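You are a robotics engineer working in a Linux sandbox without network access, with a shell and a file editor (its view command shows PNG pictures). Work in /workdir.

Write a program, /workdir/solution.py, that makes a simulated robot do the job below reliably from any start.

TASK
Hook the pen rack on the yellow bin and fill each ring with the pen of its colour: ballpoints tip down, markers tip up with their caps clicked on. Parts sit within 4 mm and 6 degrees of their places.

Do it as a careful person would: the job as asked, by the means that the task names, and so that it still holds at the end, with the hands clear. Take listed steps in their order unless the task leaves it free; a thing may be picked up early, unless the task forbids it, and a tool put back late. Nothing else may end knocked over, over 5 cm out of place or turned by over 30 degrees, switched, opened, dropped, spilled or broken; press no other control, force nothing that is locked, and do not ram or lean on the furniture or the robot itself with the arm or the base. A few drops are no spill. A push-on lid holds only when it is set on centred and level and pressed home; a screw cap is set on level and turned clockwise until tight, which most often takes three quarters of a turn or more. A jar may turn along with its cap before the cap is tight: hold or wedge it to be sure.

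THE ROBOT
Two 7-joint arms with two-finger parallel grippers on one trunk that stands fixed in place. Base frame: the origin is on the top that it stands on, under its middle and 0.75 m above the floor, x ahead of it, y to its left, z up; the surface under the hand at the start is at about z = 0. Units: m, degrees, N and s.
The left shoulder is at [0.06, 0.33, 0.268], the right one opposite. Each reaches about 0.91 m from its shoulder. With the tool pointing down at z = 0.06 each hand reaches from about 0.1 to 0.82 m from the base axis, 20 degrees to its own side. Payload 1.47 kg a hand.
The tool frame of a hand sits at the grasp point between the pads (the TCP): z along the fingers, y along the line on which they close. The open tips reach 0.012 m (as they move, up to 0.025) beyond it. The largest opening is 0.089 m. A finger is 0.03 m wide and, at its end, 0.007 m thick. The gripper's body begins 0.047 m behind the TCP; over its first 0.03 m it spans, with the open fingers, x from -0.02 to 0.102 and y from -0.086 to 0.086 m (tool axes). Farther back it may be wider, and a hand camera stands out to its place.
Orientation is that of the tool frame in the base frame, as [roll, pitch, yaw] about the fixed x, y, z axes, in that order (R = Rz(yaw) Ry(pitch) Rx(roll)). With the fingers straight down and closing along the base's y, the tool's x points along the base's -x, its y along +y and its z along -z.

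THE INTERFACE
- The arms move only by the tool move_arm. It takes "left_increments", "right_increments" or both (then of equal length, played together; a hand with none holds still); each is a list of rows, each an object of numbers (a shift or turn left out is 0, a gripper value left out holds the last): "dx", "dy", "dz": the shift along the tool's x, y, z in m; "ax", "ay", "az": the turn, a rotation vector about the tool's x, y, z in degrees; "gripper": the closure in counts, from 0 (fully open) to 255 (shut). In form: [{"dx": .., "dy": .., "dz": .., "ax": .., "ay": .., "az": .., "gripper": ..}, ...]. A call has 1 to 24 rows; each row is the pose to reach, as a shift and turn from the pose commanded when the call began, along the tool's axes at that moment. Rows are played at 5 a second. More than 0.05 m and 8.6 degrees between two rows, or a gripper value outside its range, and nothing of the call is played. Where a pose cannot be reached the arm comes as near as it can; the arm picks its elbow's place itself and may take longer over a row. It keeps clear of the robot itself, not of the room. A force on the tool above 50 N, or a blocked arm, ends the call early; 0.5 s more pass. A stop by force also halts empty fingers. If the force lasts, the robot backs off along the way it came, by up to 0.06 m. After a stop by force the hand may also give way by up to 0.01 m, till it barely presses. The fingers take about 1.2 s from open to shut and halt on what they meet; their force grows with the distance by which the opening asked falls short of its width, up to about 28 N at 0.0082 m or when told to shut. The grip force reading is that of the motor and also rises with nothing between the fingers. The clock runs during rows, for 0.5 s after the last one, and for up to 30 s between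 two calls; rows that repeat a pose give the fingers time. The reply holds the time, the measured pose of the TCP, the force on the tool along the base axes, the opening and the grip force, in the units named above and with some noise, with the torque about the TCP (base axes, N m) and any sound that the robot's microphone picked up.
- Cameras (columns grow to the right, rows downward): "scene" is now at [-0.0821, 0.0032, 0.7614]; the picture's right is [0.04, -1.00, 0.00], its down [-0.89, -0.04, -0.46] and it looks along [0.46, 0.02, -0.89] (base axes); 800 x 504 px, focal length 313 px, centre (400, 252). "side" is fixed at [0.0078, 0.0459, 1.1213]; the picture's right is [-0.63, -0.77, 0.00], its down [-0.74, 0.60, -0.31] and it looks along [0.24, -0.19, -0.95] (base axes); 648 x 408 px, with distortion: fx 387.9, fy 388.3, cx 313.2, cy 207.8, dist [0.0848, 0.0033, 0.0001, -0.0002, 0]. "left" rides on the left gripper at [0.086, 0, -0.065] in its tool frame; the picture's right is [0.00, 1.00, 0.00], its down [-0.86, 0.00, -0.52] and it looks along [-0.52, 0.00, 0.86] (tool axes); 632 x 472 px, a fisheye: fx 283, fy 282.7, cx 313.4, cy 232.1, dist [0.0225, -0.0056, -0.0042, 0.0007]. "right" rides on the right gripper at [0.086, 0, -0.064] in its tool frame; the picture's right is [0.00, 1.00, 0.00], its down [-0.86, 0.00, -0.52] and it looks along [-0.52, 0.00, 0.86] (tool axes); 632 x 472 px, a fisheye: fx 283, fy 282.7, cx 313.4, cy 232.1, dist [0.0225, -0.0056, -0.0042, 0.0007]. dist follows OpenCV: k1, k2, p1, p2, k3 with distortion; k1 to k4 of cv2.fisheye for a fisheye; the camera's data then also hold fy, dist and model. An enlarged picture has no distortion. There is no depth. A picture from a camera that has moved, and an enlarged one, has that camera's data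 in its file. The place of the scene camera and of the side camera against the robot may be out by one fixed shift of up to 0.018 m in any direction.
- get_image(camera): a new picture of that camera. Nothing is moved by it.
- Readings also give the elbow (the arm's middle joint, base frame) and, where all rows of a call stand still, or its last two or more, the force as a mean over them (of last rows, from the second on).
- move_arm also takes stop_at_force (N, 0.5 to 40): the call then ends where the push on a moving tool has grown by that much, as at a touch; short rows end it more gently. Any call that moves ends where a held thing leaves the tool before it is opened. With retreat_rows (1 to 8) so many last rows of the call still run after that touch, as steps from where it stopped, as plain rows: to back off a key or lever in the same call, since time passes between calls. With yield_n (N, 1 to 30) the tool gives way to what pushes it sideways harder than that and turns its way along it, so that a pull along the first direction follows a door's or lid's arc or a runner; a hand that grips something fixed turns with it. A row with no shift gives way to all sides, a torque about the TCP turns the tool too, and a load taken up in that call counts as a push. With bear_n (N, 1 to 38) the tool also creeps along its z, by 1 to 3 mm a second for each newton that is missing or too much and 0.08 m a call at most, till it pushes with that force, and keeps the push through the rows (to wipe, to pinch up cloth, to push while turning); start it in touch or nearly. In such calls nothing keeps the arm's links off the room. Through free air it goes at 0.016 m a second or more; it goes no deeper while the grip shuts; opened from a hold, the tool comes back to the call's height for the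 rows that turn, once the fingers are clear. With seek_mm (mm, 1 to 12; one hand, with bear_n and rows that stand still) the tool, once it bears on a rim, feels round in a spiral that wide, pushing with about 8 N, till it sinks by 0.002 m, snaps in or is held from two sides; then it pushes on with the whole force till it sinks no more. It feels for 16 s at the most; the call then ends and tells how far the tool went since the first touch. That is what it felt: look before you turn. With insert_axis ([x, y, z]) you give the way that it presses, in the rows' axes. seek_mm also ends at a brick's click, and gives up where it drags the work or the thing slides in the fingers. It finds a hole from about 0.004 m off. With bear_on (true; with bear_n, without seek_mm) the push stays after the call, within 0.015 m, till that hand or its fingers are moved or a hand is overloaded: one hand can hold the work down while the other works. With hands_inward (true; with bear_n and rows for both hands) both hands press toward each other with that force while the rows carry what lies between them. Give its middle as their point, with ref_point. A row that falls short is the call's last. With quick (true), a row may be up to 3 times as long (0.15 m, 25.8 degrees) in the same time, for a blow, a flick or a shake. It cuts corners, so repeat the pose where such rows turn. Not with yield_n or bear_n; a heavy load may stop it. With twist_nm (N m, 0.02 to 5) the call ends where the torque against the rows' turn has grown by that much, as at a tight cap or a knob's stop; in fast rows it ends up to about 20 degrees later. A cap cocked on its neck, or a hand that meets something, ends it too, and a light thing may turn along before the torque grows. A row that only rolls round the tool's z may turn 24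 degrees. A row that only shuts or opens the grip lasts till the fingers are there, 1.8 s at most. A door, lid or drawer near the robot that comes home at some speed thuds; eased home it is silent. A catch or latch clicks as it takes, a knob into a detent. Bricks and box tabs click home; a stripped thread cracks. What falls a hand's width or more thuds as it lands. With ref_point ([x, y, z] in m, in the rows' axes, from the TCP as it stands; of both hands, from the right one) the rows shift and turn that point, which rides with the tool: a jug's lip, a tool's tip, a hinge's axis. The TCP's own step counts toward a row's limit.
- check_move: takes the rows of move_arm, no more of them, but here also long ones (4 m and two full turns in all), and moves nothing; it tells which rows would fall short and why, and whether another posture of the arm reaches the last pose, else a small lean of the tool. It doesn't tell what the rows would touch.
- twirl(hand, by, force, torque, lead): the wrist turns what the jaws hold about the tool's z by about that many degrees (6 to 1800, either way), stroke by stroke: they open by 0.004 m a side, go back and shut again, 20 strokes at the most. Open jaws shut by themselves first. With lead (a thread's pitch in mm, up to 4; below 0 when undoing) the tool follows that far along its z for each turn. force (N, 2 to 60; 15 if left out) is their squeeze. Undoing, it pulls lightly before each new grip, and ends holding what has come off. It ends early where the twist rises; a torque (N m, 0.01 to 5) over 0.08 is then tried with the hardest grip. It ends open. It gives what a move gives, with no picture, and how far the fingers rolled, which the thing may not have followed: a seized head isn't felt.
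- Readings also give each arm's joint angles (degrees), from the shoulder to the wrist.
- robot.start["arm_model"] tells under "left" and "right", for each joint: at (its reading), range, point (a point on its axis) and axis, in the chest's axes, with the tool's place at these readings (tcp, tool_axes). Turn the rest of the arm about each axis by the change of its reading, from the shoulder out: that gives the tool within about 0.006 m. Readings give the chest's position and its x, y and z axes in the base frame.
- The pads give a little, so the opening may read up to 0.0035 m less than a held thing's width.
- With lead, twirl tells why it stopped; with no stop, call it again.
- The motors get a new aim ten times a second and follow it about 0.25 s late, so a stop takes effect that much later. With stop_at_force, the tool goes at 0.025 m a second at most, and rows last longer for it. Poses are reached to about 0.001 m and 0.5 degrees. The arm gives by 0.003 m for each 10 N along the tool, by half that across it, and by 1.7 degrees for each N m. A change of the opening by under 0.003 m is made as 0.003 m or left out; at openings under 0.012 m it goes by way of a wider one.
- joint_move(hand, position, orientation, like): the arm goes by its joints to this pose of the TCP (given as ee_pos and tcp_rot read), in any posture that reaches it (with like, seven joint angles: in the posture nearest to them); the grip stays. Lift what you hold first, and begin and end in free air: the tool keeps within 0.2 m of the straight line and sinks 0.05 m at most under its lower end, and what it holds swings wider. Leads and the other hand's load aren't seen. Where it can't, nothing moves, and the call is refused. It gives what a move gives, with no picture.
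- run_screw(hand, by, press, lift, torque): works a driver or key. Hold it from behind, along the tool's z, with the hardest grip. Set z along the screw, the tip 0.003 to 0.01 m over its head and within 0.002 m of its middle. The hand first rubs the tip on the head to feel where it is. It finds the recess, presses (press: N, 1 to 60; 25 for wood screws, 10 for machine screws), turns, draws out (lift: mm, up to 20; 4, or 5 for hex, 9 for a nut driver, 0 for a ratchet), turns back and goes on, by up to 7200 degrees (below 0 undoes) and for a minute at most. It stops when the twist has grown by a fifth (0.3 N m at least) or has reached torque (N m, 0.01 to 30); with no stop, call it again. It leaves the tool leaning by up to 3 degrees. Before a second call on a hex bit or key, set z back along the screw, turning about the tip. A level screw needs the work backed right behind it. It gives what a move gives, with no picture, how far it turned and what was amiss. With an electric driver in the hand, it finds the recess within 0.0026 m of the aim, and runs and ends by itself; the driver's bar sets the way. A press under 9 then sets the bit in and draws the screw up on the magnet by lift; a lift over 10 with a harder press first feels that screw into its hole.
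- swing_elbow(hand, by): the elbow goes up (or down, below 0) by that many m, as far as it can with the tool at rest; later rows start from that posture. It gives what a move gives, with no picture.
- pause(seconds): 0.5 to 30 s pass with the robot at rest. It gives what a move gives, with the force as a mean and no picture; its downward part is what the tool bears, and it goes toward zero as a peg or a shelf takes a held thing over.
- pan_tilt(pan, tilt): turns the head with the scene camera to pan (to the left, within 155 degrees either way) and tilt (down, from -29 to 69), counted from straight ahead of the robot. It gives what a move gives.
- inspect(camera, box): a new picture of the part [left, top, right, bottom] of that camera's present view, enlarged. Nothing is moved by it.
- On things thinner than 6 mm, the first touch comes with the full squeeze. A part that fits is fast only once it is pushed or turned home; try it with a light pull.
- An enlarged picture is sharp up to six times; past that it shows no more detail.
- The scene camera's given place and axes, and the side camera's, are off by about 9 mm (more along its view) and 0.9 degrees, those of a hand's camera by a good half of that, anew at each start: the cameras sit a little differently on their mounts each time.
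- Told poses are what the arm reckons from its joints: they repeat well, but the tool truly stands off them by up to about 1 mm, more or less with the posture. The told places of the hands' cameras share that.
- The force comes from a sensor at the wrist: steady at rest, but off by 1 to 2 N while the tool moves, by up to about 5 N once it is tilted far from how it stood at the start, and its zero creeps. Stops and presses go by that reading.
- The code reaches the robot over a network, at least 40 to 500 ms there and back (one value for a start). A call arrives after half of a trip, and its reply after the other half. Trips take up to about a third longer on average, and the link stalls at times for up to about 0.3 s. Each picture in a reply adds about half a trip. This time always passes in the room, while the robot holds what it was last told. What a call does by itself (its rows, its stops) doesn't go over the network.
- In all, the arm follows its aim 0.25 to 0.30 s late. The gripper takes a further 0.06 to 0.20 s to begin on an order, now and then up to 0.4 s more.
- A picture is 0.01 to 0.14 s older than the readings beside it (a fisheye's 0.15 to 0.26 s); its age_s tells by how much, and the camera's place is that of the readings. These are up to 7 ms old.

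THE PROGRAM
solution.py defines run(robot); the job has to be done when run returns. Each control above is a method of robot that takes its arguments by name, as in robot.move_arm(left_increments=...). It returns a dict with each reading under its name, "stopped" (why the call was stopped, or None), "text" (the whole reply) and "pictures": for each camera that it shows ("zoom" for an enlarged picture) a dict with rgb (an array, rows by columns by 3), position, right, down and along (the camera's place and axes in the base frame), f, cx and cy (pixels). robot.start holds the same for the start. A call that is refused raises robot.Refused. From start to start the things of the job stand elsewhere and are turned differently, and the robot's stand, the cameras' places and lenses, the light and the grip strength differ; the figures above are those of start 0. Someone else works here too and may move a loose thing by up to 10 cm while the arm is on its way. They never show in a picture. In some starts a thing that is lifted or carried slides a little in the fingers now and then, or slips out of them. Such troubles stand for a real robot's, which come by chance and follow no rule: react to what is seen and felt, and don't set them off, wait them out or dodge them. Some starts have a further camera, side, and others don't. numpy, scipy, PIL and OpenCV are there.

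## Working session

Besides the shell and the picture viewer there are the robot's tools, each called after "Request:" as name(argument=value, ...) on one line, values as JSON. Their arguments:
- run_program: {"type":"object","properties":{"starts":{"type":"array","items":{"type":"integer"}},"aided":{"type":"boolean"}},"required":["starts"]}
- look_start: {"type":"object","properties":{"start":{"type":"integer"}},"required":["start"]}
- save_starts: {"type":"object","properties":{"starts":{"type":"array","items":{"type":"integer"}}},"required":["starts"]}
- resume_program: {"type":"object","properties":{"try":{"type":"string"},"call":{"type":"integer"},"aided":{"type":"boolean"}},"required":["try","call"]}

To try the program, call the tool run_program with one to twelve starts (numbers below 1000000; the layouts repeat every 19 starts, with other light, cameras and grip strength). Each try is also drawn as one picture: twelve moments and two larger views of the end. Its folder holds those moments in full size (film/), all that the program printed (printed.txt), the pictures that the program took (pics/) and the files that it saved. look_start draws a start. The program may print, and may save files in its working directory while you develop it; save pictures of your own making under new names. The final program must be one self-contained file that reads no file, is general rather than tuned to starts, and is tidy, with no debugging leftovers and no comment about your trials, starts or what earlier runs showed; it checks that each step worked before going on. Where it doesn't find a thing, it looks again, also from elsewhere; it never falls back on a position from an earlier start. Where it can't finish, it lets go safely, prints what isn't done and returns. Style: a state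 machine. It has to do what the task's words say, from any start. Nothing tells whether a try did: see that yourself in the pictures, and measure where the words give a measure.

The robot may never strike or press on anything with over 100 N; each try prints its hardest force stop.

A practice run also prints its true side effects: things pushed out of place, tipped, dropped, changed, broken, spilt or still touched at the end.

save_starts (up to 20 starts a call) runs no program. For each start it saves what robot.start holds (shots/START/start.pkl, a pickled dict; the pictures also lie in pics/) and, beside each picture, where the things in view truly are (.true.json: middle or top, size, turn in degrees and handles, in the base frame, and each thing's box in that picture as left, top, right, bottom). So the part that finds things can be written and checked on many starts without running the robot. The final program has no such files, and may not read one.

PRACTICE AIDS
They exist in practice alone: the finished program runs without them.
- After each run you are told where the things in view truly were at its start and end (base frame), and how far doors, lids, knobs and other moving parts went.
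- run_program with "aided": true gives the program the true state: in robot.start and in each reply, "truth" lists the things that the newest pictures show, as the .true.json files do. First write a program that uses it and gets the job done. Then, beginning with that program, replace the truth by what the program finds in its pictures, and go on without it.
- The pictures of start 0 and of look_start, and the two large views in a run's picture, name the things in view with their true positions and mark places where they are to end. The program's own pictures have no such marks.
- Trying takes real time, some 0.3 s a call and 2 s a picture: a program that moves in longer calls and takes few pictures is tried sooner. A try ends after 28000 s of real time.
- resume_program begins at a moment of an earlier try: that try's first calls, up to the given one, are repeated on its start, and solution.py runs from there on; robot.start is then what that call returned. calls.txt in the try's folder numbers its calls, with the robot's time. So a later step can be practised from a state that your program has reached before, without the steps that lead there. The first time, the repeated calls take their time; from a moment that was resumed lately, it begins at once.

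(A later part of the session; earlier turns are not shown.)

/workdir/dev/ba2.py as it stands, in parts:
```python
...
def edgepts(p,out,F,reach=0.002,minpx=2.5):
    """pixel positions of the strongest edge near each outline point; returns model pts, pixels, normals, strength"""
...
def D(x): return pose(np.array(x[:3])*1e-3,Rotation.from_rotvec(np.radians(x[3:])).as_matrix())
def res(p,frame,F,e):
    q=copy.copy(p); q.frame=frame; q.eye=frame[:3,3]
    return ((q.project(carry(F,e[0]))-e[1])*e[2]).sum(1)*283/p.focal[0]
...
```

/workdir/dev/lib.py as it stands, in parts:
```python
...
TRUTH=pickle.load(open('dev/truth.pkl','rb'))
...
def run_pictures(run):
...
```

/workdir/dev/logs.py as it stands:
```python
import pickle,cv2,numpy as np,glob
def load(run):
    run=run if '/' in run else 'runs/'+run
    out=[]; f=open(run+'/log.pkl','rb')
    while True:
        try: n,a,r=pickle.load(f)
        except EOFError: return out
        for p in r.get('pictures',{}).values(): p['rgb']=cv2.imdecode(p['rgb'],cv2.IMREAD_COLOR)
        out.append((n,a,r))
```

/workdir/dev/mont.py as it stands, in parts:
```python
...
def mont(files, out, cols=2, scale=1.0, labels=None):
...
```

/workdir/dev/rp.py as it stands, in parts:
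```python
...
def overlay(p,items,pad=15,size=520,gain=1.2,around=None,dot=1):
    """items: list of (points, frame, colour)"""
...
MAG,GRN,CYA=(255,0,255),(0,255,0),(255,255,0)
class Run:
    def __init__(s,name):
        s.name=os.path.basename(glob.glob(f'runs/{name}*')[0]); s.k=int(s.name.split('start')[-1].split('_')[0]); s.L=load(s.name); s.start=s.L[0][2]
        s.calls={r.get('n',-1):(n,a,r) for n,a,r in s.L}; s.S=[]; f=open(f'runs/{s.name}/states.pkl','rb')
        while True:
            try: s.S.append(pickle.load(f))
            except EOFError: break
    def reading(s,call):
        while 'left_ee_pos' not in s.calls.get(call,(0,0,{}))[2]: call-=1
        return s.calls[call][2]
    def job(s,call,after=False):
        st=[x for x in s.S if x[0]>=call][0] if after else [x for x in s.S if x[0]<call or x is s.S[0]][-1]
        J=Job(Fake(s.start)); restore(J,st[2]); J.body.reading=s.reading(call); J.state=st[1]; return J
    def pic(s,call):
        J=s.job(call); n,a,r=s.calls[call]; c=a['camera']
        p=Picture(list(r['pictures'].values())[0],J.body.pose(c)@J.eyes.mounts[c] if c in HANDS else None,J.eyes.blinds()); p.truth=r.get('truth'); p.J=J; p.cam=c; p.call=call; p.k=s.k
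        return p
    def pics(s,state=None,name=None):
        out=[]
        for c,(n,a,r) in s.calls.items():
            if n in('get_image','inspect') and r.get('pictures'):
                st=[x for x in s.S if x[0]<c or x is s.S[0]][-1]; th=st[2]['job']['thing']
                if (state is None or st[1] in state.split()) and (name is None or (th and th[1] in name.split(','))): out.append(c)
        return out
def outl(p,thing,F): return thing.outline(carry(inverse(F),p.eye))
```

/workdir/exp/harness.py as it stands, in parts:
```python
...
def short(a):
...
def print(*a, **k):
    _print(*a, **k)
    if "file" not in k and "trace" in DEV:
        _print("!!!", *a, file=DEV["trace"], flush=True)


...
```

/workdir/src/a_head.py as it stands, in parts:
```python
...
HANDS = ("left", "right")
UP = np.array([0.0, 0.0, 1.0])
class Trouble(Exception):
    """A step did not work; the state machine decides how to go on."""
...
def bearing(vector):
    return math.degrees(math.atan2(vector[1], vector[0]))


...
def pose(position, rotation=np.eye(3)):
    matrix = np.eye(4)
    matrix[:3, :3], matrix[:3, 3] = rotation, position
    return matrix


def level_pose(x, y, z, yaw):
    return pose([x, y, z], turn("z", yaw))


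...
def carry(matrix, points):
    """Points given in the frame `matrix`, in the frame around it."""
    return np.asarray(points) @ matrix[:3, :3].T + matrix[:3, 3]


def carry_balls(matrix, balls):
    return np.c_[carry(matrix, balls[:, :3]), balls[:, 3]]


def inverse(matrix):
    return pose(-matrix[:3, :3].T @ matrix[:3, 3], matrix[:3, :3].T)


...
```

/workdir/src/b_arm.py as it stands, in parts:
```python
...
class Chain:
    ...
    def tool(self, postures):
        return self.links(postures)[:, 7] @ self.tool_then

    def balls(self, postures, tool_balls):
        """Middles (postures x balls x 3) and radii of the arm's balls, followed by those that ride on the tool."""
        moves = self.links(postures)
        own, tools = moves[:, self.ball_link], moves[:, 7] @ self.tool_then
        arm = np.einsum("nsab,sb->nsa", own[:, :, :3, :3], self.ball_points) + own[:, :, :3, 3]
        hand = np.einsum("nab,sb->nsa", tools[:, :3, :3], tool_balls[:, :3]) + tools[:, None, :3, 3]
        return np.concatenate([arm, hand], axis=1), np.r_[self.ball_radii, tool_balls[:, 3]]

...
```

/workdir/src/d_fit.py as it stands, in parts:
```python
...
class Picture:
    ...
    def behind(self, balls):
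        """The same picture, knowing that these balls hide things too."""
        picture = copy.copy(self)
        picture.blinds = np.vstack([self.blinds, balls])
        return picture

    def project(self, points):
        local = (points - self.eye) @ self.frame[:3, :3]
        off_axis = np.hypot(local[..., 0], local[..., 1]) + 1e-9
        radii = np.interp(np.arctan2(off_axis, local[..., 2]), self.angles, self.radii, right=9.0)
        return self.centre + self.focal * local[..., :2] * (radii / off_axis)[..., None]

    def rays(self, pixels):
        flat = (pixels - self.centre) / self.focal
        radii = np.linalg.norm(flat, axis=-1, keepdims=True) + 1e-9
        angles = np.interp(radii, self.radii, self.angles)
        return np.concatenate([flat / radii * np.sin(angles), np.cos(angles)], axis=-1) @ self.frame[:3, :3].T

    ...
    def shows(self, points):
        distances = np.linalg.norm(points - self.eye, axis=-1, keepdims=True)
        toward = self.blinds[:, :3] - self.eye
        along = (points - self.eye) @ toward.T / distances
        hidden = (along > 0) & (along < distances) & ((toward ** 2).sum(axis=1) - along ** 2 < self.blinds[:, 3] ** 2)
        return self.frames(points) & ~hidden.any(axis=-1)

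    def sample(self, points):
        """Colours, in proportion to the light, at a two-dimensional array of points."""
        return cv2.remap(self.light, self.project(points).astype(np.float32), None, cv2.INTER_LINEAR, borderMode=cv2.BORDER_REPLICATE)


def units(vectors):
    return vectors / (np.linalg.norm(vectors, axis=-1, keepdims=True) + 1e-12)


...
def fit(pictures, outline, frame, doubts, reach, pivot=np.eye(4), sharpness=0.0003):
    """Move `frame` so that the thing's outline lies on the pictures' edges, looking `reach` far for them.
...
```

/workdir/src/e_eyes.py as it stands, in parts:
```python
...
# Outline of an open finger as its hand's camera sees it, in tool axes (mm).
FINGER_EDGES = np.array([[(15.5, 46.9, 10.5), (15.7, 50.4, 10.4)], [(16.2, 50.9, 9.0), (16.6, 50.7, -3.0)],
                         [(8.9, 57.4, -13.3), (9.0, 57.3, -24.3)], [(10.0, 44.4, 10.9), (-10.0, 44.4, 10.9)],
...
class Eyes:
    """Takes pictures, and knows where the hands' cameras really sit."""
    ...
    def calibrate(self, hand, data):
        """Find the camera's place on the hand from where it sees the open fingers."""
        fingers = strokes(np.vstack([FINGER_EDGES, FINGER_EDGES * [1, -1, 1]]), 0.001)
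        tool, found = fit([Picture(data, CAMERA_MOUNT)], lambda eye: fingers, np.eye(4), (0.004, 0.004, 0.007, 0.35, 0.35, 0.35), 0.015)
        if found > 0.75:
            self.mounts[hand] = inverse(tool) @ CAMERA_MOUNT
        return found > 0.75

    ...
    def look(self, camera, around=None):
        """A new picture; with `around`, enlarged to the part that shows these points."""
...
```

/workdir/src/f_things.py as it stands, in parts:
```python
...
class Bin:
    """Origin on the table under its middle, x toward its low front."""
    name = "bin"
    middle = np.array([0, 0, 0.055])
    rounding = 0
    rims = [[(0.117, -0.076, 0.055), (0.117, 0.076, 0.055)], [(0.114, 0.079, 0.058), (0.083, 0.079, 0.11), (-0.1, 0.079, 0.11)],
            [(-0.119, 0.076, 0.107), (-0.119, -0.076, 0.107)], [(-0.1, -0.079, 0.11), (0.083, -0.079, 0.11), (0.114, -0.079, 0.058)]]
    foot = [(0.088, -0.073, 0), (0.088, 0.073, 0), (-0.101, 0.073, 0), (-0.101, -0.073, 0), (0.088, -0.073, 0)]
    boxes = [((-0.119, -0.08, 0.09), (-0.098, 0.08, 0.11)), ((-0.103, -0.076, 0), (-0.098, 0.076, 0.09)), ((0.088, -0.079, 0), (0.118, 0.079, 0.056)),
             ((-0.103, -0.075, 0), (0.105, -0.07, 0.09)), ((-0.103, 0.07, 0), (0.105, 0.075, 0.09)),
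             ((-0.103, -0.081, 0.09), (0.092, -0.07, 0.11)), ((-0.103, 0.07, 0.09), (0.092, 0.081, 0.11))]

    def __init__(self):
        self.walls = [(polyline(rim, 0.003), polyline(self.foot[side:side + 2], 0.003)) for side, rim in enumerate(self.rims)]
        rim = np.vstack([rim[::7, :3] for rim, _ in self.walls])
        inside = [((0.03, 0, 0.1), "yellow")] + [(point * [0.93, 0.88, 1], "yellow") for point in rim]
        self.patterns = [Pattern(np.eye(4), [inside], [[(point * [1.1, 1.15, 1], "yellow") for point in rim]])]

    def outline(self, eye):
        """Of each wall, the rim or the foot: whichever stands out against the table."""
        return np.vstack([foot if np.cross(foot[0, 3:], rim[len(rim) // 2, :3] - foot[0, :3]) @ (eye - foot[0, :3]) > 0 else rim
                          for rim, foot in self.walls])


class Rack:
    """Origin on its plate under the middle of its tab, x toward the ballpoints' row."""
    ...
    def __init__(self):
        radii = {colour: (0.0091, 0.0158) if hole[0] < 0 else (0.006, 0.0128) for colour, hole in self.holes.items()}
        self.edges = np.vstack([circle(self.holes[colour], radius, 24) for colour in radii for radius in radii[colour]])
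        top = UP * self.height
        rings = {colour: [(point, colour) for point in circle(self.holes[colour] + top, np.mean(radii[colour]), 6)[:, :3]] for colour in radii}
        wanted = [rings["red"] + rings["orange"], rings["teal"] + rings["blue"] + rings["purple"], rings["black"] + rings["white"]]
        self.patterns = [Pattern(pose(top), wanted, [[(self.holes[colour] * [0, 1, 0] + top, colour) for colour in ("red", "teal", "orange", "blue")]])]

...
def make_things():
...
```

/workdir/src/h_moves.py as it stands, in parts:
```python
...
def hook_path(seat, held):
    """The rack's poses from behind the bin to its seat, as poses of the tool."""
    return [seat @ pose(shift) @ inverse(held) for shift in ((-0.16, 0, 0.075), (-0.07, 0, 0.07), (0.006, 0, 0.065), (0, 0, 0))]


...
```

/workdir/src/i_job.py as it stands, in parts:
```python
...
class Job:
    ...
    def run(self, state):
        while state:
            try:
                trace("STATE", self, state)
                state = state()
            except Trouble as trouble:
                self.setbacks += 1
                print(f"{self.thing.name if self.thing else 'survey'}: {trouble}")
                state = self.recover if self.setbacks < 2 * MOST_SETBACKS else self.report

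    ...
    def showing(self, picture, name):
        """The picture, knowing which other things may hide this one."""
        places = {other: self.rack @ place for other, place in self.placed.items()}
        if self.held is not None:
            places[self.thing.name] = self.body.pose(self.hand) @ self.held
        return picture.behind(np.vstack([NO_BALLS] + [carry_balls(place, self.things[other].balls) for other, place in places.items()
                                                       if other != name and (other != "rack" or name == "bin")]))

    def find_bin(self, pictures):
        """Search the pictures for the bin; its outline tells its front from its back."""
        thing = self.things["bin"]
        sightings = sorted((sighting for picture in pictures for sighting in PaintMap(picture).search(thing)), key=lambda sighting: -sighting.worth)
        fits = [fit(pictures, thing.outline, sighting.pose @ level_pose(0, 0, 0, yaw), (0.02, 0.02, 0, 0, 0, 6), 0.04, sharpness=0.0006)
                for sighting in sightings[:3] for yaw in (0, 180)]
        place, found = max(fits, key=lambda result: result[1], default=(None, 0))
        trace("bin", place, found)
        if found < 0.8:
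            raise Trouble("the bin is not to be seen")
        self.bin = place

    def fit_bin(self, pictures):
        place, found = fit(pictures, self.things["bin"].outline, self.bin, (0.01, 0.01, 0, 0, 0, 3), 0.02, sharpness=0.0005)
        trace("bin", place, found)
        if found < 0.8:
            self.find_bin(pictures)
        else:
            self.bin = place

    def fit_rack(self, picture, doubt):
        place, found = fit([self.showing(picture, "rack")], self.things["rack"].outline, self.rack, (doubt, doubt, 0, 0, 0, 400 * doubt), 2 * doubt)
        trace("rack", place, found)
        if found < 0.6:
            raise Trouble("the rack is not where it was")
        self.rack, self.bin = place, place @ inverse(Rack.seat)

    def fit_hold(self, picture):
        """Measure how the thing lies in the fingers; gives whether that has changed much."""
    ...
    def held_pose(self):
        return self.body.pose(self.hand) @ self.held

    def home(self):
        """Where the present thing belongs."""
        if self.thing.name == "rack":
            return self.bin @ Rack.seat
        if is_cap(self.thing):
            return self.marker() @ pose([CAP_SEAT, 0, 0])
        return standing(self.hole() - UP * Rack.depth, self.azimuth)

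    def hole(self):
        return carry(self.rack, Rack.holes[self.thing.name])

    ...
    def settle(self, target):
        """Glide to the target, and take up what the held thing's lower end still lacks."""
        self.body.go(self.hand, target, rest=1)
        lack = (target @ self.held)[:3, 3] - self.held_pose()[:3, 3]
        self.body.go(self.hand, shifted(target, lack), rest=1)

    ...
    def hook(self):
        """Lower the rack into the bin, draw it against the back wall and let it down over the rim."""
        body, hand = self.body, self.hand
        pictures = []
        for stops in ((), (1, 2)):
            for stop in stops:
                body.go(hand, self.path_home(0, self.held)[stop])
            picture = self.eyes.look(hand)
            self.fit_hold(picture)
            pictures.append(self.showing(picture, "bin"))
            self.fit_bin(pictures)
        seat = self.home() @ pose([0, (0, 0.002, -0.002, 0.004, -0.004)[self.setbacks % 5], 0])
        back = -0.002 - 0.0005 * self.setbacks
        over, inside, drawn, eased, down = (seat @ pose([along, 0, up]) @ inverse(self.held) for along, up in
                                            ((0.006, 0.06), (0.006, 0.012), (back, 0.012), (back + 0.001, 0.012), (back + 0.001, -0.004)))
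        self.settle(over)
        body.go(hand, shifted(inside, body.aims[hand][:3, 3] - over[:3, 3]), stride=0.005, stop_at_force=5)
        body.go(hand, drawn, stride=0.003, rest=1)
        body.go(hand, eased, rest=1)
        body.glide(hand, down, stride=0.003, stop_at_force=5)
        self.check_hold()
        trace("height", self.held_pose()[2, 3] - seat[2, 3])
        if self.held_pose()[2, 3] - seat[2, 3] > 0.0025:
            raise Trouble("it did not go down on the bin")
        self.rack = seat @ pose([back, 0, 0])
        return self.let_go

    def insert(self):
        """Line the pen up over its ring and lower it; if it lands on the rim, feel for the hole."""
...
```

```bash
cd /workdir; python3 - <<'EOF'
s=open('src/e_eyes.py').read()
i=s.index("FINGER_EDGES = "); j=s.index("/ 1000",i)
s=s[:i]+'''FINGER_EDGES = np.array([[(15.8, 46.9, 10.8), (15.9, 50.4, 10.8)], [(16.1, 51.5, 9.0), (16.3, 51.3, -3.0)],
                         [(8.3, 58.3, -13.3), (8.3, 58.3, -24.3)], [(10.0, 44.4, 11.6), (-10.0, 44.4, 11.6)],
                         [(-14.5, 44.4, 8.0), (-14.5, 44.4, -20.0)], [(13.5, 60.6, -35.7), (9.6, 64.2, -35.1)]]) '''+s[j:]
open('src/e_eyes.py','w').write(s)
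s=open('dev/rp.py').read()
s=s.replace("J.state=st[1]; return J","J.state=st[1]\n        if s.mounts: J.eyes.mounts=s.mounts\n        return J")
s=s.replace("        while True:\n            try: s.S.append","        s.mounts=None\n        while True:\n            try: s.S.append")
s=s.replace("    def reading(s,call):","    def recal(s):\n        st=pickle.load(open(f'shots/{s.k}/start.pkl','rb')) if s.start['pictures']['left']['rgb'].max()==0 else s.start; E=Eyes(None)\n        for h in HANDS: E.calibrate(h,st['pictures'][h])\n        s.mounts=E.mounts; return s\n    def reading(s,call):")
open('dev/rp.py','w').write(s)
EOF
cat > dev/v.py <<'EOF'
import sys; sys.path.insert(0,'dev')
from ba2 import *
R=Run('018').recal(); TH=make_things(); R0=Run('017').recal()
for r,c,F in [(R0,22,level_pose(0.4862,0.1496,0.046,97.5))]+[(R,c,level_pose(0.3785,-0.0277,0.114,-89.4)) for c in (44,57,62,71,89)]:
        p=r.pic(c); p=p.J.showing(p,'rack')
        for it in range(3):
            e=edgepts(p,TH['rack'].edges,F,0.0015)
            o=least_squares(lambda x:res(p,p.frame,F@D([*x[:3],0,0,x[3]]),e),np.zeros(4),loss='soft_l1',f_scale=1.0); F=F@D([*o.x[:3],0,0,o.x[3]])
        print(c,short(F),len(e[0]),np.median(np.abs(o.fun)).round(2))
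        # back-project edge pixels on the plate
        ray=p.rays(e[1]); W=p.eye+ray*((F[2,3]-p.eye[2])/ray[:,2:3]); L=carry(inverse(F),W); H=np.array(list(Rack.holes.values())); d=np.linalg.norm(e[0][:,None]-H,axis=2).min(1); dd=np.linalg.norm(L[:,None]-H,axis=2).min(1)
        print('   ',{round(v*1000,1):round(float(np.median(dd[np.abs(d-v)<1e-4])*1000),2) for v in np.unique(d.round(4))})
def show(c,F,name,free):
    p=R.pic(c); th=TH[name]; F0=F
    for it in range(3):
        e=edgepts(p,outl(p,th,F),F,0.0015)
        def DD(x):
            v=np.zeros(6); v[free]=x; return pose([0.07,0,0])@D(v)@pose([-0.07,0,0])
        o=least_squares(lambda x:res(p,p.frame,F@DD(x),e),np.zeros(len(free)),loss='soft_l1',f_scale=0.3); F=F@DD(o.x)
    print(c,name,short(pose([-0.07,0,0])@inverse(F0)@F@pose([0.07,0,0])),len(e[0]),np.median(np.abs(o.fun)).round(2))
    W=carry(F,e[0]); ax=carry(F,e[0]*[1,0,0]); outw=units(p.project(W)-p.project(ax)); sgn=(outw*e[2]).sum(1)
    rr=-o.fun*np.linalg.norm(W-p.eye,axis=1)/283*1000
    side=np.abs(sgn)>0.9; side&=~np.isin(np.round(e[0][:,0],5),np.round(th.marks,5))
    print('   dr',[(a,round(float(np.median((rr*sgn)[m])),2)) for a in range(0,144,12) for m in [side&(e[0][:,0]*1000>=a)&(e[0][:,0]*1000<a+12)] if m.sum()>3])
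    alg=np.sign((units(p.project(W+F[:3,0]*1e-4)-p.project(W))*e[2]).sum(1))
    print('   marks',[(round(k*1000),round(float(np.median((rr*alg)[m])),2)) for k in th.marks for m in [np.abs(e[0][:,0]-k)<1e-6] if m.sum()>2])
J=R.job(47,after=True); show(47,J.rest,'black',[0,1,5])
J=R.job(56); 
for c in (57,62): show(c,R.job(c).body.pose('right')@J.held,'black',[0,1,2,4,5])
J=R.job(71); show(71,J.home(),'black',[1,2,4,5])
J=R.job(79,after=True); show(79,J.rest,'teal',[0,1,5])
J=R.job(88); show(89,R.job(89).body.pose('left')@J.held,'teal',[0,1,2,4,5])
EOF
python3 dev/v.py
```

```text
22 <[485.9 149.4  45.1] rv[ 0.   0.  97.5] yaw97.5> 375 0.51
    {np.float64(6.0): 6.64, np.float64(9.1): 9.76, np.float64(12.8): 12.91, np.float64(15.8): 15.8}
44 <[378.7 -28.2 113.2] rv[  0.    0.  -89.5] yaw-89.5> 374 0.51
    {np.float64(6.0): 6.52, np.float64(9.1): 9.64, np.float64(12.8): 12.81, np.float64(15.8): 16.06}
57 <[378.5 -28.4 115.5] rv[  0.    0.  -89.7] yaw-89.7> 252 0.39
    {np.float64(6.0): 6.51, np.float64(9.1): 9.26, np.float64(12.8): 12.81, np.float64(15.8): 16.09}
62 <[378.9 -27.8 113.8] rv[  0.    0.  -89.5] yaw-89.5> 94 0.55
    {np.float64(6.0): 6.33, np.float64(9.1): 9.53, np.float64(12.8): 12.85, np.float64(15.8): 16.08}
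71 <[378.6 -28.2 114.8] rv[  0.    0.  -89.3] yaw-89.3> 320 0.38
    {np.float64(6.0): 6.48, np.float64(9.1): 9.43, np.float64(12.8): 12.85, np.float64(15.8): 16.06}
89 <[378.8 -29.2 115. ] rv[  0.    0.  -89.8] yaw-89.8> 246 0.58
    {np.float64(6.0): 6.43, np.float64(9.1): 9.95, np.float64(12.8): 12.51, np.float64(15.8): 15.63}
47 black <[-0.5  0.   0. ] rv[ 0.   0.  -0.1] yaw-0.1> 178 0.27
   dr [(0, 0.18), (12, -0.52), (24, -1.07), (36, -1.21), (48, -1.25), (60, -0.05), (72, -0.21), (84, -0.11), (96, -0.01), (108, 0.09), (120, -0.21), (132, -0.24)]
   marks [(0, 0.48), (19, 0.92), (62, 0.01), (144, -0.78)]
57 black <[-2.7  0.2 -1.2] rv[0.  0.2 0.3] yaw0.3> 138 0.3
   dr [(0, 0.02), (12, 0.49), (24, 0.02), (36, -0.0), (48, -0.25), (96, 0.31), (108, 0.05), (120, -0.07), (132, -0.03)]
   marks [(0, -0.35), (19, 0.48), (62, -0.02), (144, -0.0)]
62 black <[-1.9 -0.  -0.6] rv[-0.  -0.2  0.2] yaw0.2> 125 0.43
   dr [(0, -0.14), (12, 0.27), (24, 0.1), (36, -0.13), (48, 0.24), (84, -0.0), (96, 0.07), (108, -0.04), (120, -0.21), (132, 0.15)]
   marks [(19, 0.14), (62, -0.08)]
71 black <[ 0.   0.1 -0.1] rv[-0.  -1.7  0.1] yaw0.1> 147 0.26
   dr [(12, 0.6), (24, -0.35), (36, -0.35), (48, -0.36), (60, -0.01), (72, -0.01), (84, -0.1), (96, -0.1), (108, -0.24), (120, -0.17), (132, -0.22)]
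   marks [(62, -0.19), (144, -0.01)]
79 teal <[0.3 0.  0. ] rv[0. 0. 0.] yaw0.0> 178 0.38
   dr [(0, -0.41), (12, 0.21), (24, 0.32), (36, -1.51), (48, -0.16), (60, -0.2), (72, -0.3), (84, -0.3), (96, -0.0), (108, 0.0), (120, 0.0), (132, 0.09)]
   marks [(0, 1.28), (82, 0.49), (102, -0.74), (144, -0.18)]
89 teal <[-1.8 -0.3  2.3] rv[0.  4.2 0.3] yaw0.3> 124 0.85
   dr [(24, 0.76), (36, 0.44), (48, 0.23), (60, 0.31), (84, -0.31), (96, -0.12), (108, 0.01), (120, 0.05), (132, 0.15)]
   marks [(0, 0.17), (82, -0.56), (102, 1.13), (144, -0.09)]
```

```bash
cd /workdir; python3 - <<'EOF'
s=open('src/f_things.py').read()
s=s.replace("(0.0091, 0.0158) if hole[0] < 0 else (0.006, 0.0128)","(0.0096, 0.016) if hole[0] < 0 else (0.0065, 0.0128)")
open('src/f_things.py','w').write(s)
s=open('src/i_job.py').read()
s=s.replace('''        picture = self.eyes.look(hand)
        self.fit_rack(picture, 0.008)
        if self.fit_hold(picture):''','''        picture = self.eyes.look(hand, around=np.vstack([carry(self.held_pose(), self.thing.balls[:, :3]), carry(self.rack, Rack.balls[:, :3])]))
        self.fit_rack(picture, 0.008)
        if self.fit_hold(picture):''')
s=s.replace('''        if found < 0.6:
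            raise Trouble("the rack is not where it was")''','''        if found < 0.4:
            raise Trouble("the rack is not where it was")''')
s=s.replace('''            self.setbacks += 1
            return self.set_down''','''            self.setbacks += 1
            return self.set_down''')
open('src/i_job.py','w').write(s)
EOF
python3 dev/build.py --stop "job.setbacks>=3"
```

```text
(no output)
```

Request:
run_program(starts=[2], aided=true)

```text
start 2: the program ran to its end; ended at 117 s after 70 calls; force stops 0; side effects: none; picture: runs/019_start2/film.png
truly, at the start (base frame, m): pen rack middle [0.54, 0.169, 0.038], turned -99.0 degrees; permanent marker middle [0.249, 0.101, 0.009], turned 4.0 degrees; chart marker middle [0.271, -0.24, 0.008], turned -173.0 degrees; chart marker middle [0.216, -0.306, 0.008], turned 99.0 degrees; chart marker middle [0.19, 0.255, 0.009], turned -74.0 degrees; ballpoint pen middle [0.273, 0.256, 0.005], turned 155.0 degrees; ballpoint pen middle [0.203, -0.119, 0.005], turned 175.0 degrees; ballpoint pen middle [0.444, 0.28, 0.005], turned -106.0 degrees; ballpoint pen middle [0.256, -0.121, 0.005], turned 1.0 degrees; marker cap middle [0.492, -0.305, 0.021], turned -34.0 degrees; marker cap middle [0.441, -0.301, 0.021], turned 6.0 degrees; mains module middle [0.33, -0.52, 0.023], turned -90.0 degrees; outlet cover middle [0.24, -0.77, 0.012], turned -90.0 degrees; barrier middle [0.25, -0.52, 0.021], turned -90.0 degrees; outlet chassis middle [0.35, -0.77, 0.027], turned -90.0 degrees; video module middle [0.41, -0.52, 0.023], turned -90.0 degrees
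truly, at the end (base frame, m): pen rack middle [0.38, -0.022, 0.106], turned -89.0 degrees; permanent marker middle [0.249, 0.101, 0.009], turned 4.0 degrees; chart marker middle [0.271, -0.24, 0.008], turned -173.0 degrees; chart marker middle [0.216, -0.306, 0.008], turned 99.0 degrees; chart marker middle [0.19, 0.255, 0.009], turned -74.0 degrees; ballpoint pen middle [0.273, 0.256, 0.005], turned 155.0 degrees; ballpoint pen middle [0.203, -0.119, 0.005], turned 175.0 degrees; ballpoint pen middle [0.444, 0.28, 0.005], turned -106.0 degrees; ballpoint pen middle [0.256, -0.121, 0.005], turned 1.0 degrees; marker cap middle [0.492, -0.305, 0.021], turned -34.0 degrees; marker cap middle [0.441, -0.301, 0.021], turned 6.0 degrees; parts bin middle [0.381, -0.087, 0.055], turned -89.0 degrees; marker cap middle [0.253, 0.046, 0.01], turned 4.0 degrees; cable box lid middle [0.506, -0.1, -0.001], turned to -0.0 degrees (shut 0.0, open 105.0); marker cap middle [0.205, 0.203, 0.009], turned -74.0 degrees; blue pen button middle [0.376, 0.299, 0.005], slid to -0.0 (shut 0.0, open 0.005)
truly, parts that move: white pen button slides from 0 (shut) to 5 (open) mm: -0 at the start, -0 to -0 on the way, -0 at the end; clear pen button slides from 0 (shut) to 5 (open) mm: -0 at the start, -0 to -0 on the way, -0 at the end; cable box lid turns from 0 (shut) to 105 (open) degrees: -0 at the start, -0 to -0 on the way, -0 at the end; blue pen button slides from 0 (shut) to 5 (open) mm: -0 at the start, -0 to -0 on the way, -0 at the end; red pen button slides from 0 (shut) to 5 (open) mm: -0 at the start, -0 to -0 on the way, -0 at the end
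rack: it did not go down on the bin
rack: the left hand stopped 19 mm and 0 degrees short
rack: the bin is not to be seen
sim 116 s, real 195 s, calls 70
```

```bash
cd /workdir; grep -v swing runs/019_start2/trace.txt | cut -c1-200 | head -80
```

```text
--- 0 t=0 real=0 survey  None
--- 4 t=8 real=13 sweep  None
    17 bin <[379.1 -86.2   0. ] rv[  0.    0.  -89.1] yaw-89.1> 0.9929
--- 17 t=31 real=58 choose  right
--- 17 t=31 real=58 find rack right
--- 17 t=31 real=58 approach rack right
    17 sighting (worth=0.9284 match=1.0000 grain=0.0021 pose=<[535.8 159.8  46. ] rv[  -0.   -0. -100.] yaw-100.0>) (cost=1.2482 hand=left grip=(kind=90 cost=0))
--- 21 t=52 real=79 examine rack left
    23 rest <[538.7 159.8  46. ] rv[ -0.   -0.  -99.7] yaw-99.7> 0.8802 (worth=1.0008 match=0.9602 grain=0.0007 pose=<[537.8 159.4  46. ] rv[  -0.   -0. -100.] yaw-100.0>)
--- 23 t=53 real=84 grasp rack left
--- 27 t=64 real=96 bring rack left
    27 deliveries [(cost=0.1067 hand=left choice=0)]
--- 28 t=66 real=99 hook rack left
    30 hold <[-0.5 -1.1  0.6] rv[ 0.  -0.1  0.2] yaw0.2> 0.9590
    30 bin <[381.1 -92.1   0. ] rv[  0.    0.  -89.9] yaw-89.9> 0.8580
    34 hold <[ 0.  -0.1  0. ] rv[-0.1 -0.1  0. ] yaw0.0> 0.9626
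    34 bin <[381.8 -90.    0. ] rv[  0.    0.  -89.2] yaw-89.2> 0.8488
    40 stopped stopped in row 5 (left hand): the force on the tool changed by as much as was asked; the commanded pose now lies on the row's line, as far along as the tool got
    40 height 0.0064
!!! rack: it did not go down on the bin
--- 40 t=80 real=126 recover rack left
--- 41 t=81 real=129 bring rack left
    41 deliveries [(cost=0.0946 hand=left choice=0)]
--- 42 t=83 real=132 hook rack left
    44 hold <[-0.1 -0.1  0. ] rv[ 0.1 -0.1 -0. ] yaw-0.0> 0.9559
    44 bin <[381.9 -91.    0. ] rv[  0.    0.  -89.7] yaw-89.7> 0.8641
    48 hold <[0.  0.1 0. ] rv[-0. -0.  0.] yaw0.0> 0.9627
    48 bin <[382.5 -90.1   0. ] rv[  0.    0.  -89.2] yaw-89.2> 0.8528
    51 stopped stopped in row 9 (left hand): the force on the tool changed by as much as was asked; the commanded pose now lies on the row's line, as far along as the tool got
!!! rack: the left hand stopped 19 mm and 0 degrees short
--- 51 t=92 real=150 recover rack left
--- 52 t=94 real=154 bring rack left
    52 deliveries [(cost=0.1096 hand=left choice=0)]
--- 53 t=96 real=158 hook rack left
    55 hold <[-0.  0. -0.] rv[-0.1  0.1 -0. ] yaw-0.0> 0.9490
    55 bin <[382.2 -91.1   0. ] rv[  0.    0.  -89.7] yaw-89.7> 0.8466
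    59 hold <[ 0. -0. -0.] rv[-0.1 -0.  -0. ] yaw-0.0> 0.9524
    59 bin <[382.6 -89.9   0. ] rv[  0.    0.  -89.5] yaw-89.5> 0.8454
    65 stopped stopped in row 6 (left hand): the force on the tool changed by as much as was asked; the commanded pose now lies on the row's line, as far along as the tool got
    65 height -0.0006
--- 65 t=111 real=186 let_go rack left
--- 68 t=115 real=191 check rack left
    70 bin <[383.7 -89.7   0. ] rv[ -0.   -0.  -90.5] yaw-90.5> 0.7578
    70 bin <[383.6 -89.8   0. ] rv[ -0.   -0.  -90.6] yaw-90.6> 0.7640
!!! rack: the bin is not to be seen
!!! sim 116 s, real 195 s, calls 70
```

View /workdir/runs/019_start2/film.png

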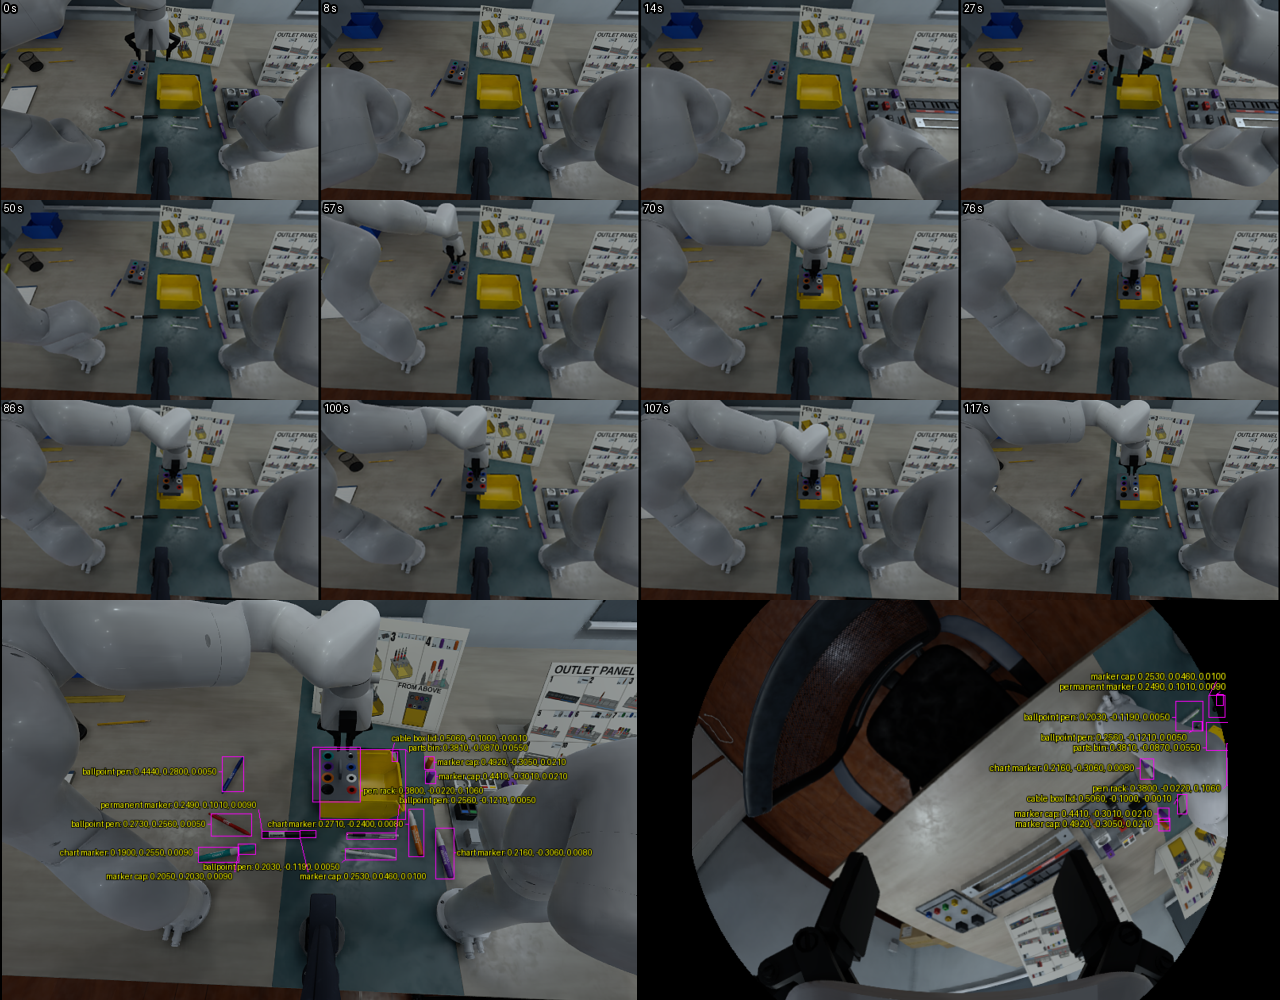

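```bash
cd /workdir; cat > dev/v.py <<'EOF'
import sys; sys.path.insert(0,'dev')
from rp import *
R=Run('019'); ims=[]; print(TRUTH[2]['bin'])
B=level_pose(0.380,-0.0865,0,-89.1)
for c in (14,30,34,70):
    p=R.pic(c); J=p.J; p=J.showing(p,'bin')
    print([(t['name'],t.get('centre'),t.get('yaw'),t['size']) for t in p.truth if 'bin' in t['name']])
    ims.append(overlay(p,[(outl(p,J.things['bin'],B),B,MAG)],size=640,pad=30))
mont(ims,'dev/m.png',2,1,['']*6)
EOF
python3 dev/v.py
```

```text
(np.float64(0.381), np.float64(-0.086), -89.0)
[('parts bin', [0.381, -0.086, 0.055], -89.0, [0.238, 0.162, 0.11])]
[('parts bin', [0.381, -0.086, 0.055], -89.0, [0.238, 0.162, 0.11])]
[('parts bin', [0.381, -0.086, 0.055], -89.0, [0.238, 0.162, 0.11])]
[('parts bin', [0.381, -0.087, 0.055], -89.0, [0.238, 0.162, 0.11])]
```

View /workdir/dev/m.png

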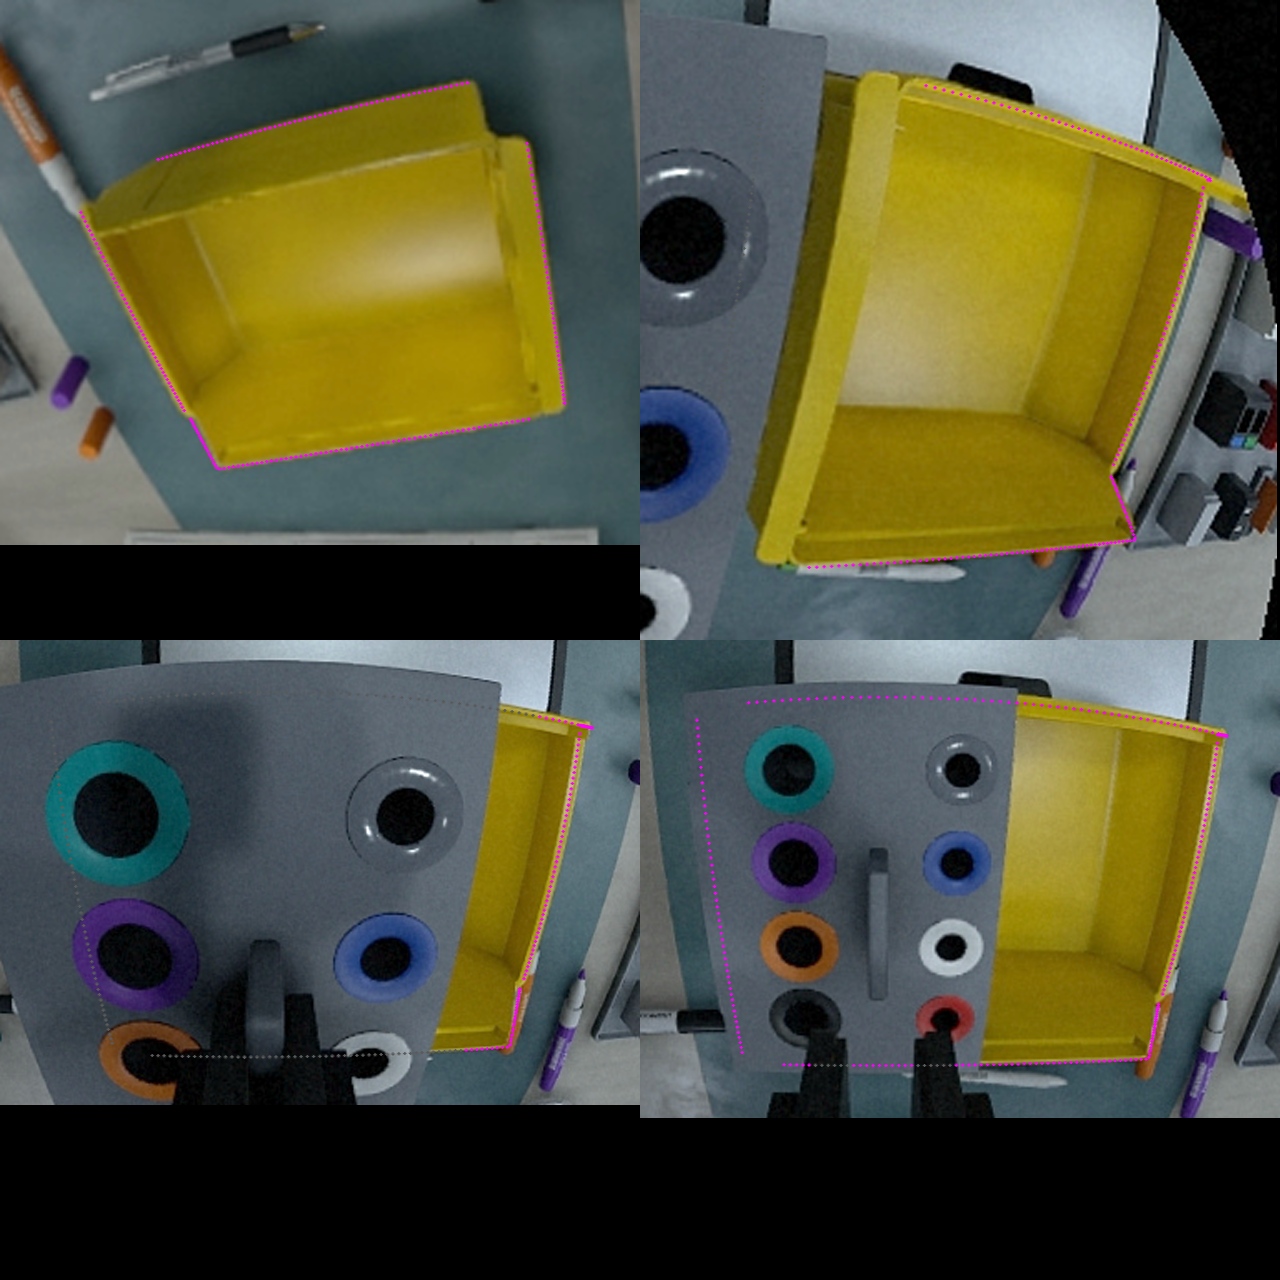

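```bash
cd /workdir; cat > dev/binx.py <<'EOF'
import sys; sys.path.insert(0,'dev')
from rp import *
P=[]
for r in('013_start5','013_start17','013_start102','013_start100'):
    for p in run_pictures(r):
        if p.cam in HANDS: p.B=level_pose(*TRUTH[p.k%19]['bin'][:2],0,TRUTH[p.k%19]['bin'][2]); P.append(p)
for r,cs in(('017',(10,13,16,19,22,29)),('019',(8,11,14,17,23,30))):
    R=Run(r).recal()
    for c in R.pics():
        if c>31 or R.calls[c][1]['camera']=='scene': continue
        p=R.pic(c); p=p.J.showing(p,'bin'); p.B=level_pose(*TRUTH[p.k%19]['bin'][:2],0,TRUTH[p.k%19]['bin'][2]); P.append(p)
print(len(P))
walls={'side':[((0,s,0),(u,0.08*s,0)) for s in(1,-1) for u in(-0.06,-0.03,0,0.03)],'back':[((-1,0,0),(-0.119,v,0)) for v in(-0.04,0,0.04)],'front':[((1,0,0),(0.119,v,0)) for v in(-0.04,0,0.04)]}
for w,sts in walls.items():
    rows=[]
    for p in P:
        eye=carry(inverse(p.B),p.eye)
        if np.linalg.norm(eye)>0.5: continue
        for n,st in sts:
            n=np.array(n,float); st=np.array(st,float); top=0.055 if w=='front' else 0.11
            ft={'side':0.007,'back':0.018,'front':0.031}[w]
            eo,ez=(eye-st)@n,eye[2]
            # the nominal silhouette point
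            c=[(0,top),(-ft,0)]; ang=[math.atan2(o-eo,ez-z) for o,z in c]; o,z=c[int(np.argmax(ang))]; a=max(ang)
            t=np.arange(-80,81)*0.0001; X=st+n*o+UP*z+t[:,None]*(n*math.cos(a)+UP*math.sin(a)); W=carry(p.B,X)
            if not p.shows(W).all(): continue
            col=p.sample(W[None])[0]; y=(col[:,0]+col[:,1])/2-col[:,2]*1.1
            g=-gaussian_filter1d(y,5,order=1); yy=y/(col.sum(1)+0.005)
            if yy[-15:].mean()>0.15 or yy[:15].mean()<0.3: continue
            m=np.flatnonzero(yy>0.25)[-1]; lo=max(0,m-20); i=lo+g[lo:m+20].argmax(); rows.append((math.degrees(a),o+t[i]*math.cos(a),z+t[i]*math.sin(a),z>0))
    rows=np.array(rows); print(w,len(rows))
    for a in range(-60,70,10):
        m=(rows[:,0]>=a)&(rows[:,0]<a+10)
        if m.sum()>2:
            r=rows[m]; zz=np.where(r[:,3]>0,0.055 if w=='front' else 0.11,0); oo=r[:,1]+(r[:,2]-zz)*np.tan(np.radians(r[:,0]))
            print('  ',a,m.sum(),'top' if r[:,3].mean()>.5 else 'foot','%.1f +- %.1f'%(np.median(oo)*1000,np.std(oo)*1000))
EOF
python3 dev/binx.py
```

```text
28
side 196
   -40 8 foot -7.5 +- 0.5
   -30 36 foot -5.0 +- 1.4
   -20 36 foot -4.8 +- 1.3
   -10 12 top 1.0 +- 2.8
   0 3 top -0.4 +- 0.4
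   10 8 top 0.5 +- 0.3
   30 16 top 0.5 +- 1.4
   40 64 top -1.4 +- 1.3
   50 10 top -0.6 +- 1.3
   60 3 top -0.4 +- 0.5
back 67
   -30 8 foot -17.0 +- 1.1
   -20 18 foot -16.5 +- 1.2
   0 9 top -0.5 +- 0.5
   20 9 top -0.2 +- 0.5
   30 8 top -0.6 +- 1.2
   40 9 top -2.1 +- 1.1
   50 6 top -2.2 +- 0.6
front 69
   -20 6 top 2.3 +- 0.4
   -10 3 top 1.1 +- 0.5
   0 9 top 0.8 +- 0.7
   10 6 top 0.8 +- 0.5
   20 3 top 1.3 +- 0.3
   30 9 top 2.1 +- 0.6
   40 21 top 0.6 +- 1.5
   50 10 top 4.9 +- 1.1
```

```bash
cd /workdir; python3 - <<'EOF'
s=open('src/f_things.py').read()
i=s.index("    rims = [[(0.117"); j=s.index("    boxes = [((-0.119")
s=s[:i]+'''    rims = [[(0.1198, -0.076, 0.0555), (0.1198, 0.076, 0.0555)], [(0.115, 0.0805, 0.06), (0.085, 0.0805, 0.1085), (-0.1, 0.0805, 0.1085)],
            [(-0.119, 0.076, 0.1085), (-0.119, -0.076, 0.1085)], [(-0.1, -0.0805, 0.1085), (0.085, -0.0805, 0.1085), (0.115, -0.0805, 0.06)]]
    foot = [(0.088, -0.075, 0), (0.088, 0.075, 0), (-0.102, 0.075, 0), (-0.102, -0.075, 0), (0.088, -0.075, 0)]
'''+s[j:]
open('src/f_things.py','w').write(s)
EOF
cat > dev/v.py <<'EOF'
import sys; sys.path.insert(0,'dev')
from rp import *
TH=make_things(); b=TH['bin']
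def test(tag,ps,k):
    x,y,a=TRUTH[k%19]['bin']; B=level_pose(x,y,0,a)
    F,f=fit(ps,b.outline,B@level_pose(0.005,-0.004,0,1.5),(0.01,0.01,0,0,0,3),0.02,sharpness=0.0005); E=inverse(B@Rack.seat)@F@Rack.seat
    print(tag,np.round(E[:2,3]*1000,1),round(bearing(E[:3,0]),1),round(f,2),np.round(carry(inverse(B),ps[0].eye),2))
for r in('013_start5','013_start17','013_start102','013_start100'):
    P=[p for p in run_pictures(r) if p.cam in HANDS]; test(r,P,P[0].k)
for r in('017','019'):
    R=Run(r).recal(); test(r+' sweep',[R.pic(c) for c in R.pics('sweep')],R.k)
    for c in R.pics('hook check sweep')[:7]:
        p=R.pic(c); q=p.J.showing(p,'bin')
        if p.J.state=='check': q=q.behind(carry_balls(p.J.rack,Rack.balls))
        test(f'  {c} {p.J.state}',[q],R.k)
EOF
python3 dev/v.py
```

```text
013_start5 [1.  2.6] -0.4 0.96 [ 0.25 -0.16  0.39]
013_start17 [-1.3  0.1] -0.1 0.92 [-0.26  0.08  0.38]
013_start102 [ 0.4 -0.6] -0.3 0.98 [-0.21 -0.18  0.39]
013_start100 [0.5 2.3] -0.4 0.95 [ 0.25 -0.14  0.38]
017 sweep [0.4 0.1] -0.2 0.98 [ 0.09 -0.25  0.41]
  10 sweep [0.3 0.4] -0.2 0.99 [ 0.09 -0.25  0.41]
  13 sweep [ 0.2 -0.1] -0.3 1.0 [-0.   -0.22  0.41]
  16 sweep [0.6 0.1] -0.2 1.0 [-0.1  -0.2   0.41]
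  19 sweep [ 0.7 -0.4] -0.2 0.96 [-0.2  -0.17  0.41]
  29 hook [ 4.1 -1.1] -0.4 0.93 [-0.22 -0.09  0.29]
  33 hook [ 1.4 -3.6] 0.7 0.98 [-0.05 -0.09  0.28]
  44 check [-1.9 -3.1] 0.6 1.0 [-0.06 -0.09  0.3 ]
019 sweep [-0.3 -0.4] -0.0 0.98 [ 0.1  -0.24  0.4 ]
  8 sweep [-0.7 -0.6] -0.3 0.99 [ 0.1  -0.24  0.4 ]
  11 sweep [-0.5 -0.3] 0.0 0.99 [-0.   -0.22  0.4 ]
  14 sweep [-0.2 -0.2] 0.1 1.0 [-0.1 -0.2  0.4]
  17 sweep [0.7 0.2] -0.1 0.98 [-0.2  -0.18  0.4 ]
  30 hook [ 3.4 -0.7] -0.2 0.94 [-0.21  0.08  0.28]
  34 hook [ 1.5 -2.4] 0.7 0.89 [-0.04  0.08  0.27]
  44 hook [ 2.6 -0.1] -0.3 0.96 [-0.21  0.08  0.28]
```

```bash
cd /workdir; python3 - <<'EOF'
s=open('src/h_moves.py').read()
s=s.replace('''    """The rack's poses from behind the bin to its seat, as poses of the tool."""
    return [seat @ pose(shift) @ inverse(held) for shift in ((-0.16, 0, 0.075), (-0.07, 0, 0.07), (0.006, 0, 0.065), (0, 0, 0))]''',
'''    """The tool's poses: over the bin's front, where the camera sees its back, over the seat, and with the rack home."""
    return [seat @ pose(shift) @ inverse(held) for shift in ((0.12, 0, 0.075), (0.009, 0, 0.065), (0, 0, 0))]''')
open('src/h_moves.py','w').write(s)
s=open('src/i_job.py').read()
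i=s.index("        pictures = []\n        for stops in ((), (1, 2)):"); j=s.index("        self.settle(over)")
s=s[:i]+'''        picture = self.eyes.look(hand)
        self.fit_hold(picture)
        self.fit_bin([self.showing(picture, "bin")])
        seat = self.home() @ pose([0, (0, 0.0025, -0.0025, 0.005, -0.005)[self.setbacks % 5], 0])
        back = -0.004
        over, inside, drawn, eased, down = (seat @ pose([along, 0, up]) @ inverse(self.held) for along, up in
                                            ((0.009, 0.06), (0.009, 0.012), (back, 0.012), (back + 0.001, 0.012), (back + 0.001, -0.004)))
'''+s[j:]
s=s.replace("        if found < 0.8:\n            self.find_bin(pictures)","        if found < 0.75:\n            self.find_bin(pictures)")
open('src/i_job.py','w').write(s)
EOF
python3 dev/build.py --resume 019_start2 27 --stop "job.setbacks>=2"
```

```text
resume at 27 bring
```

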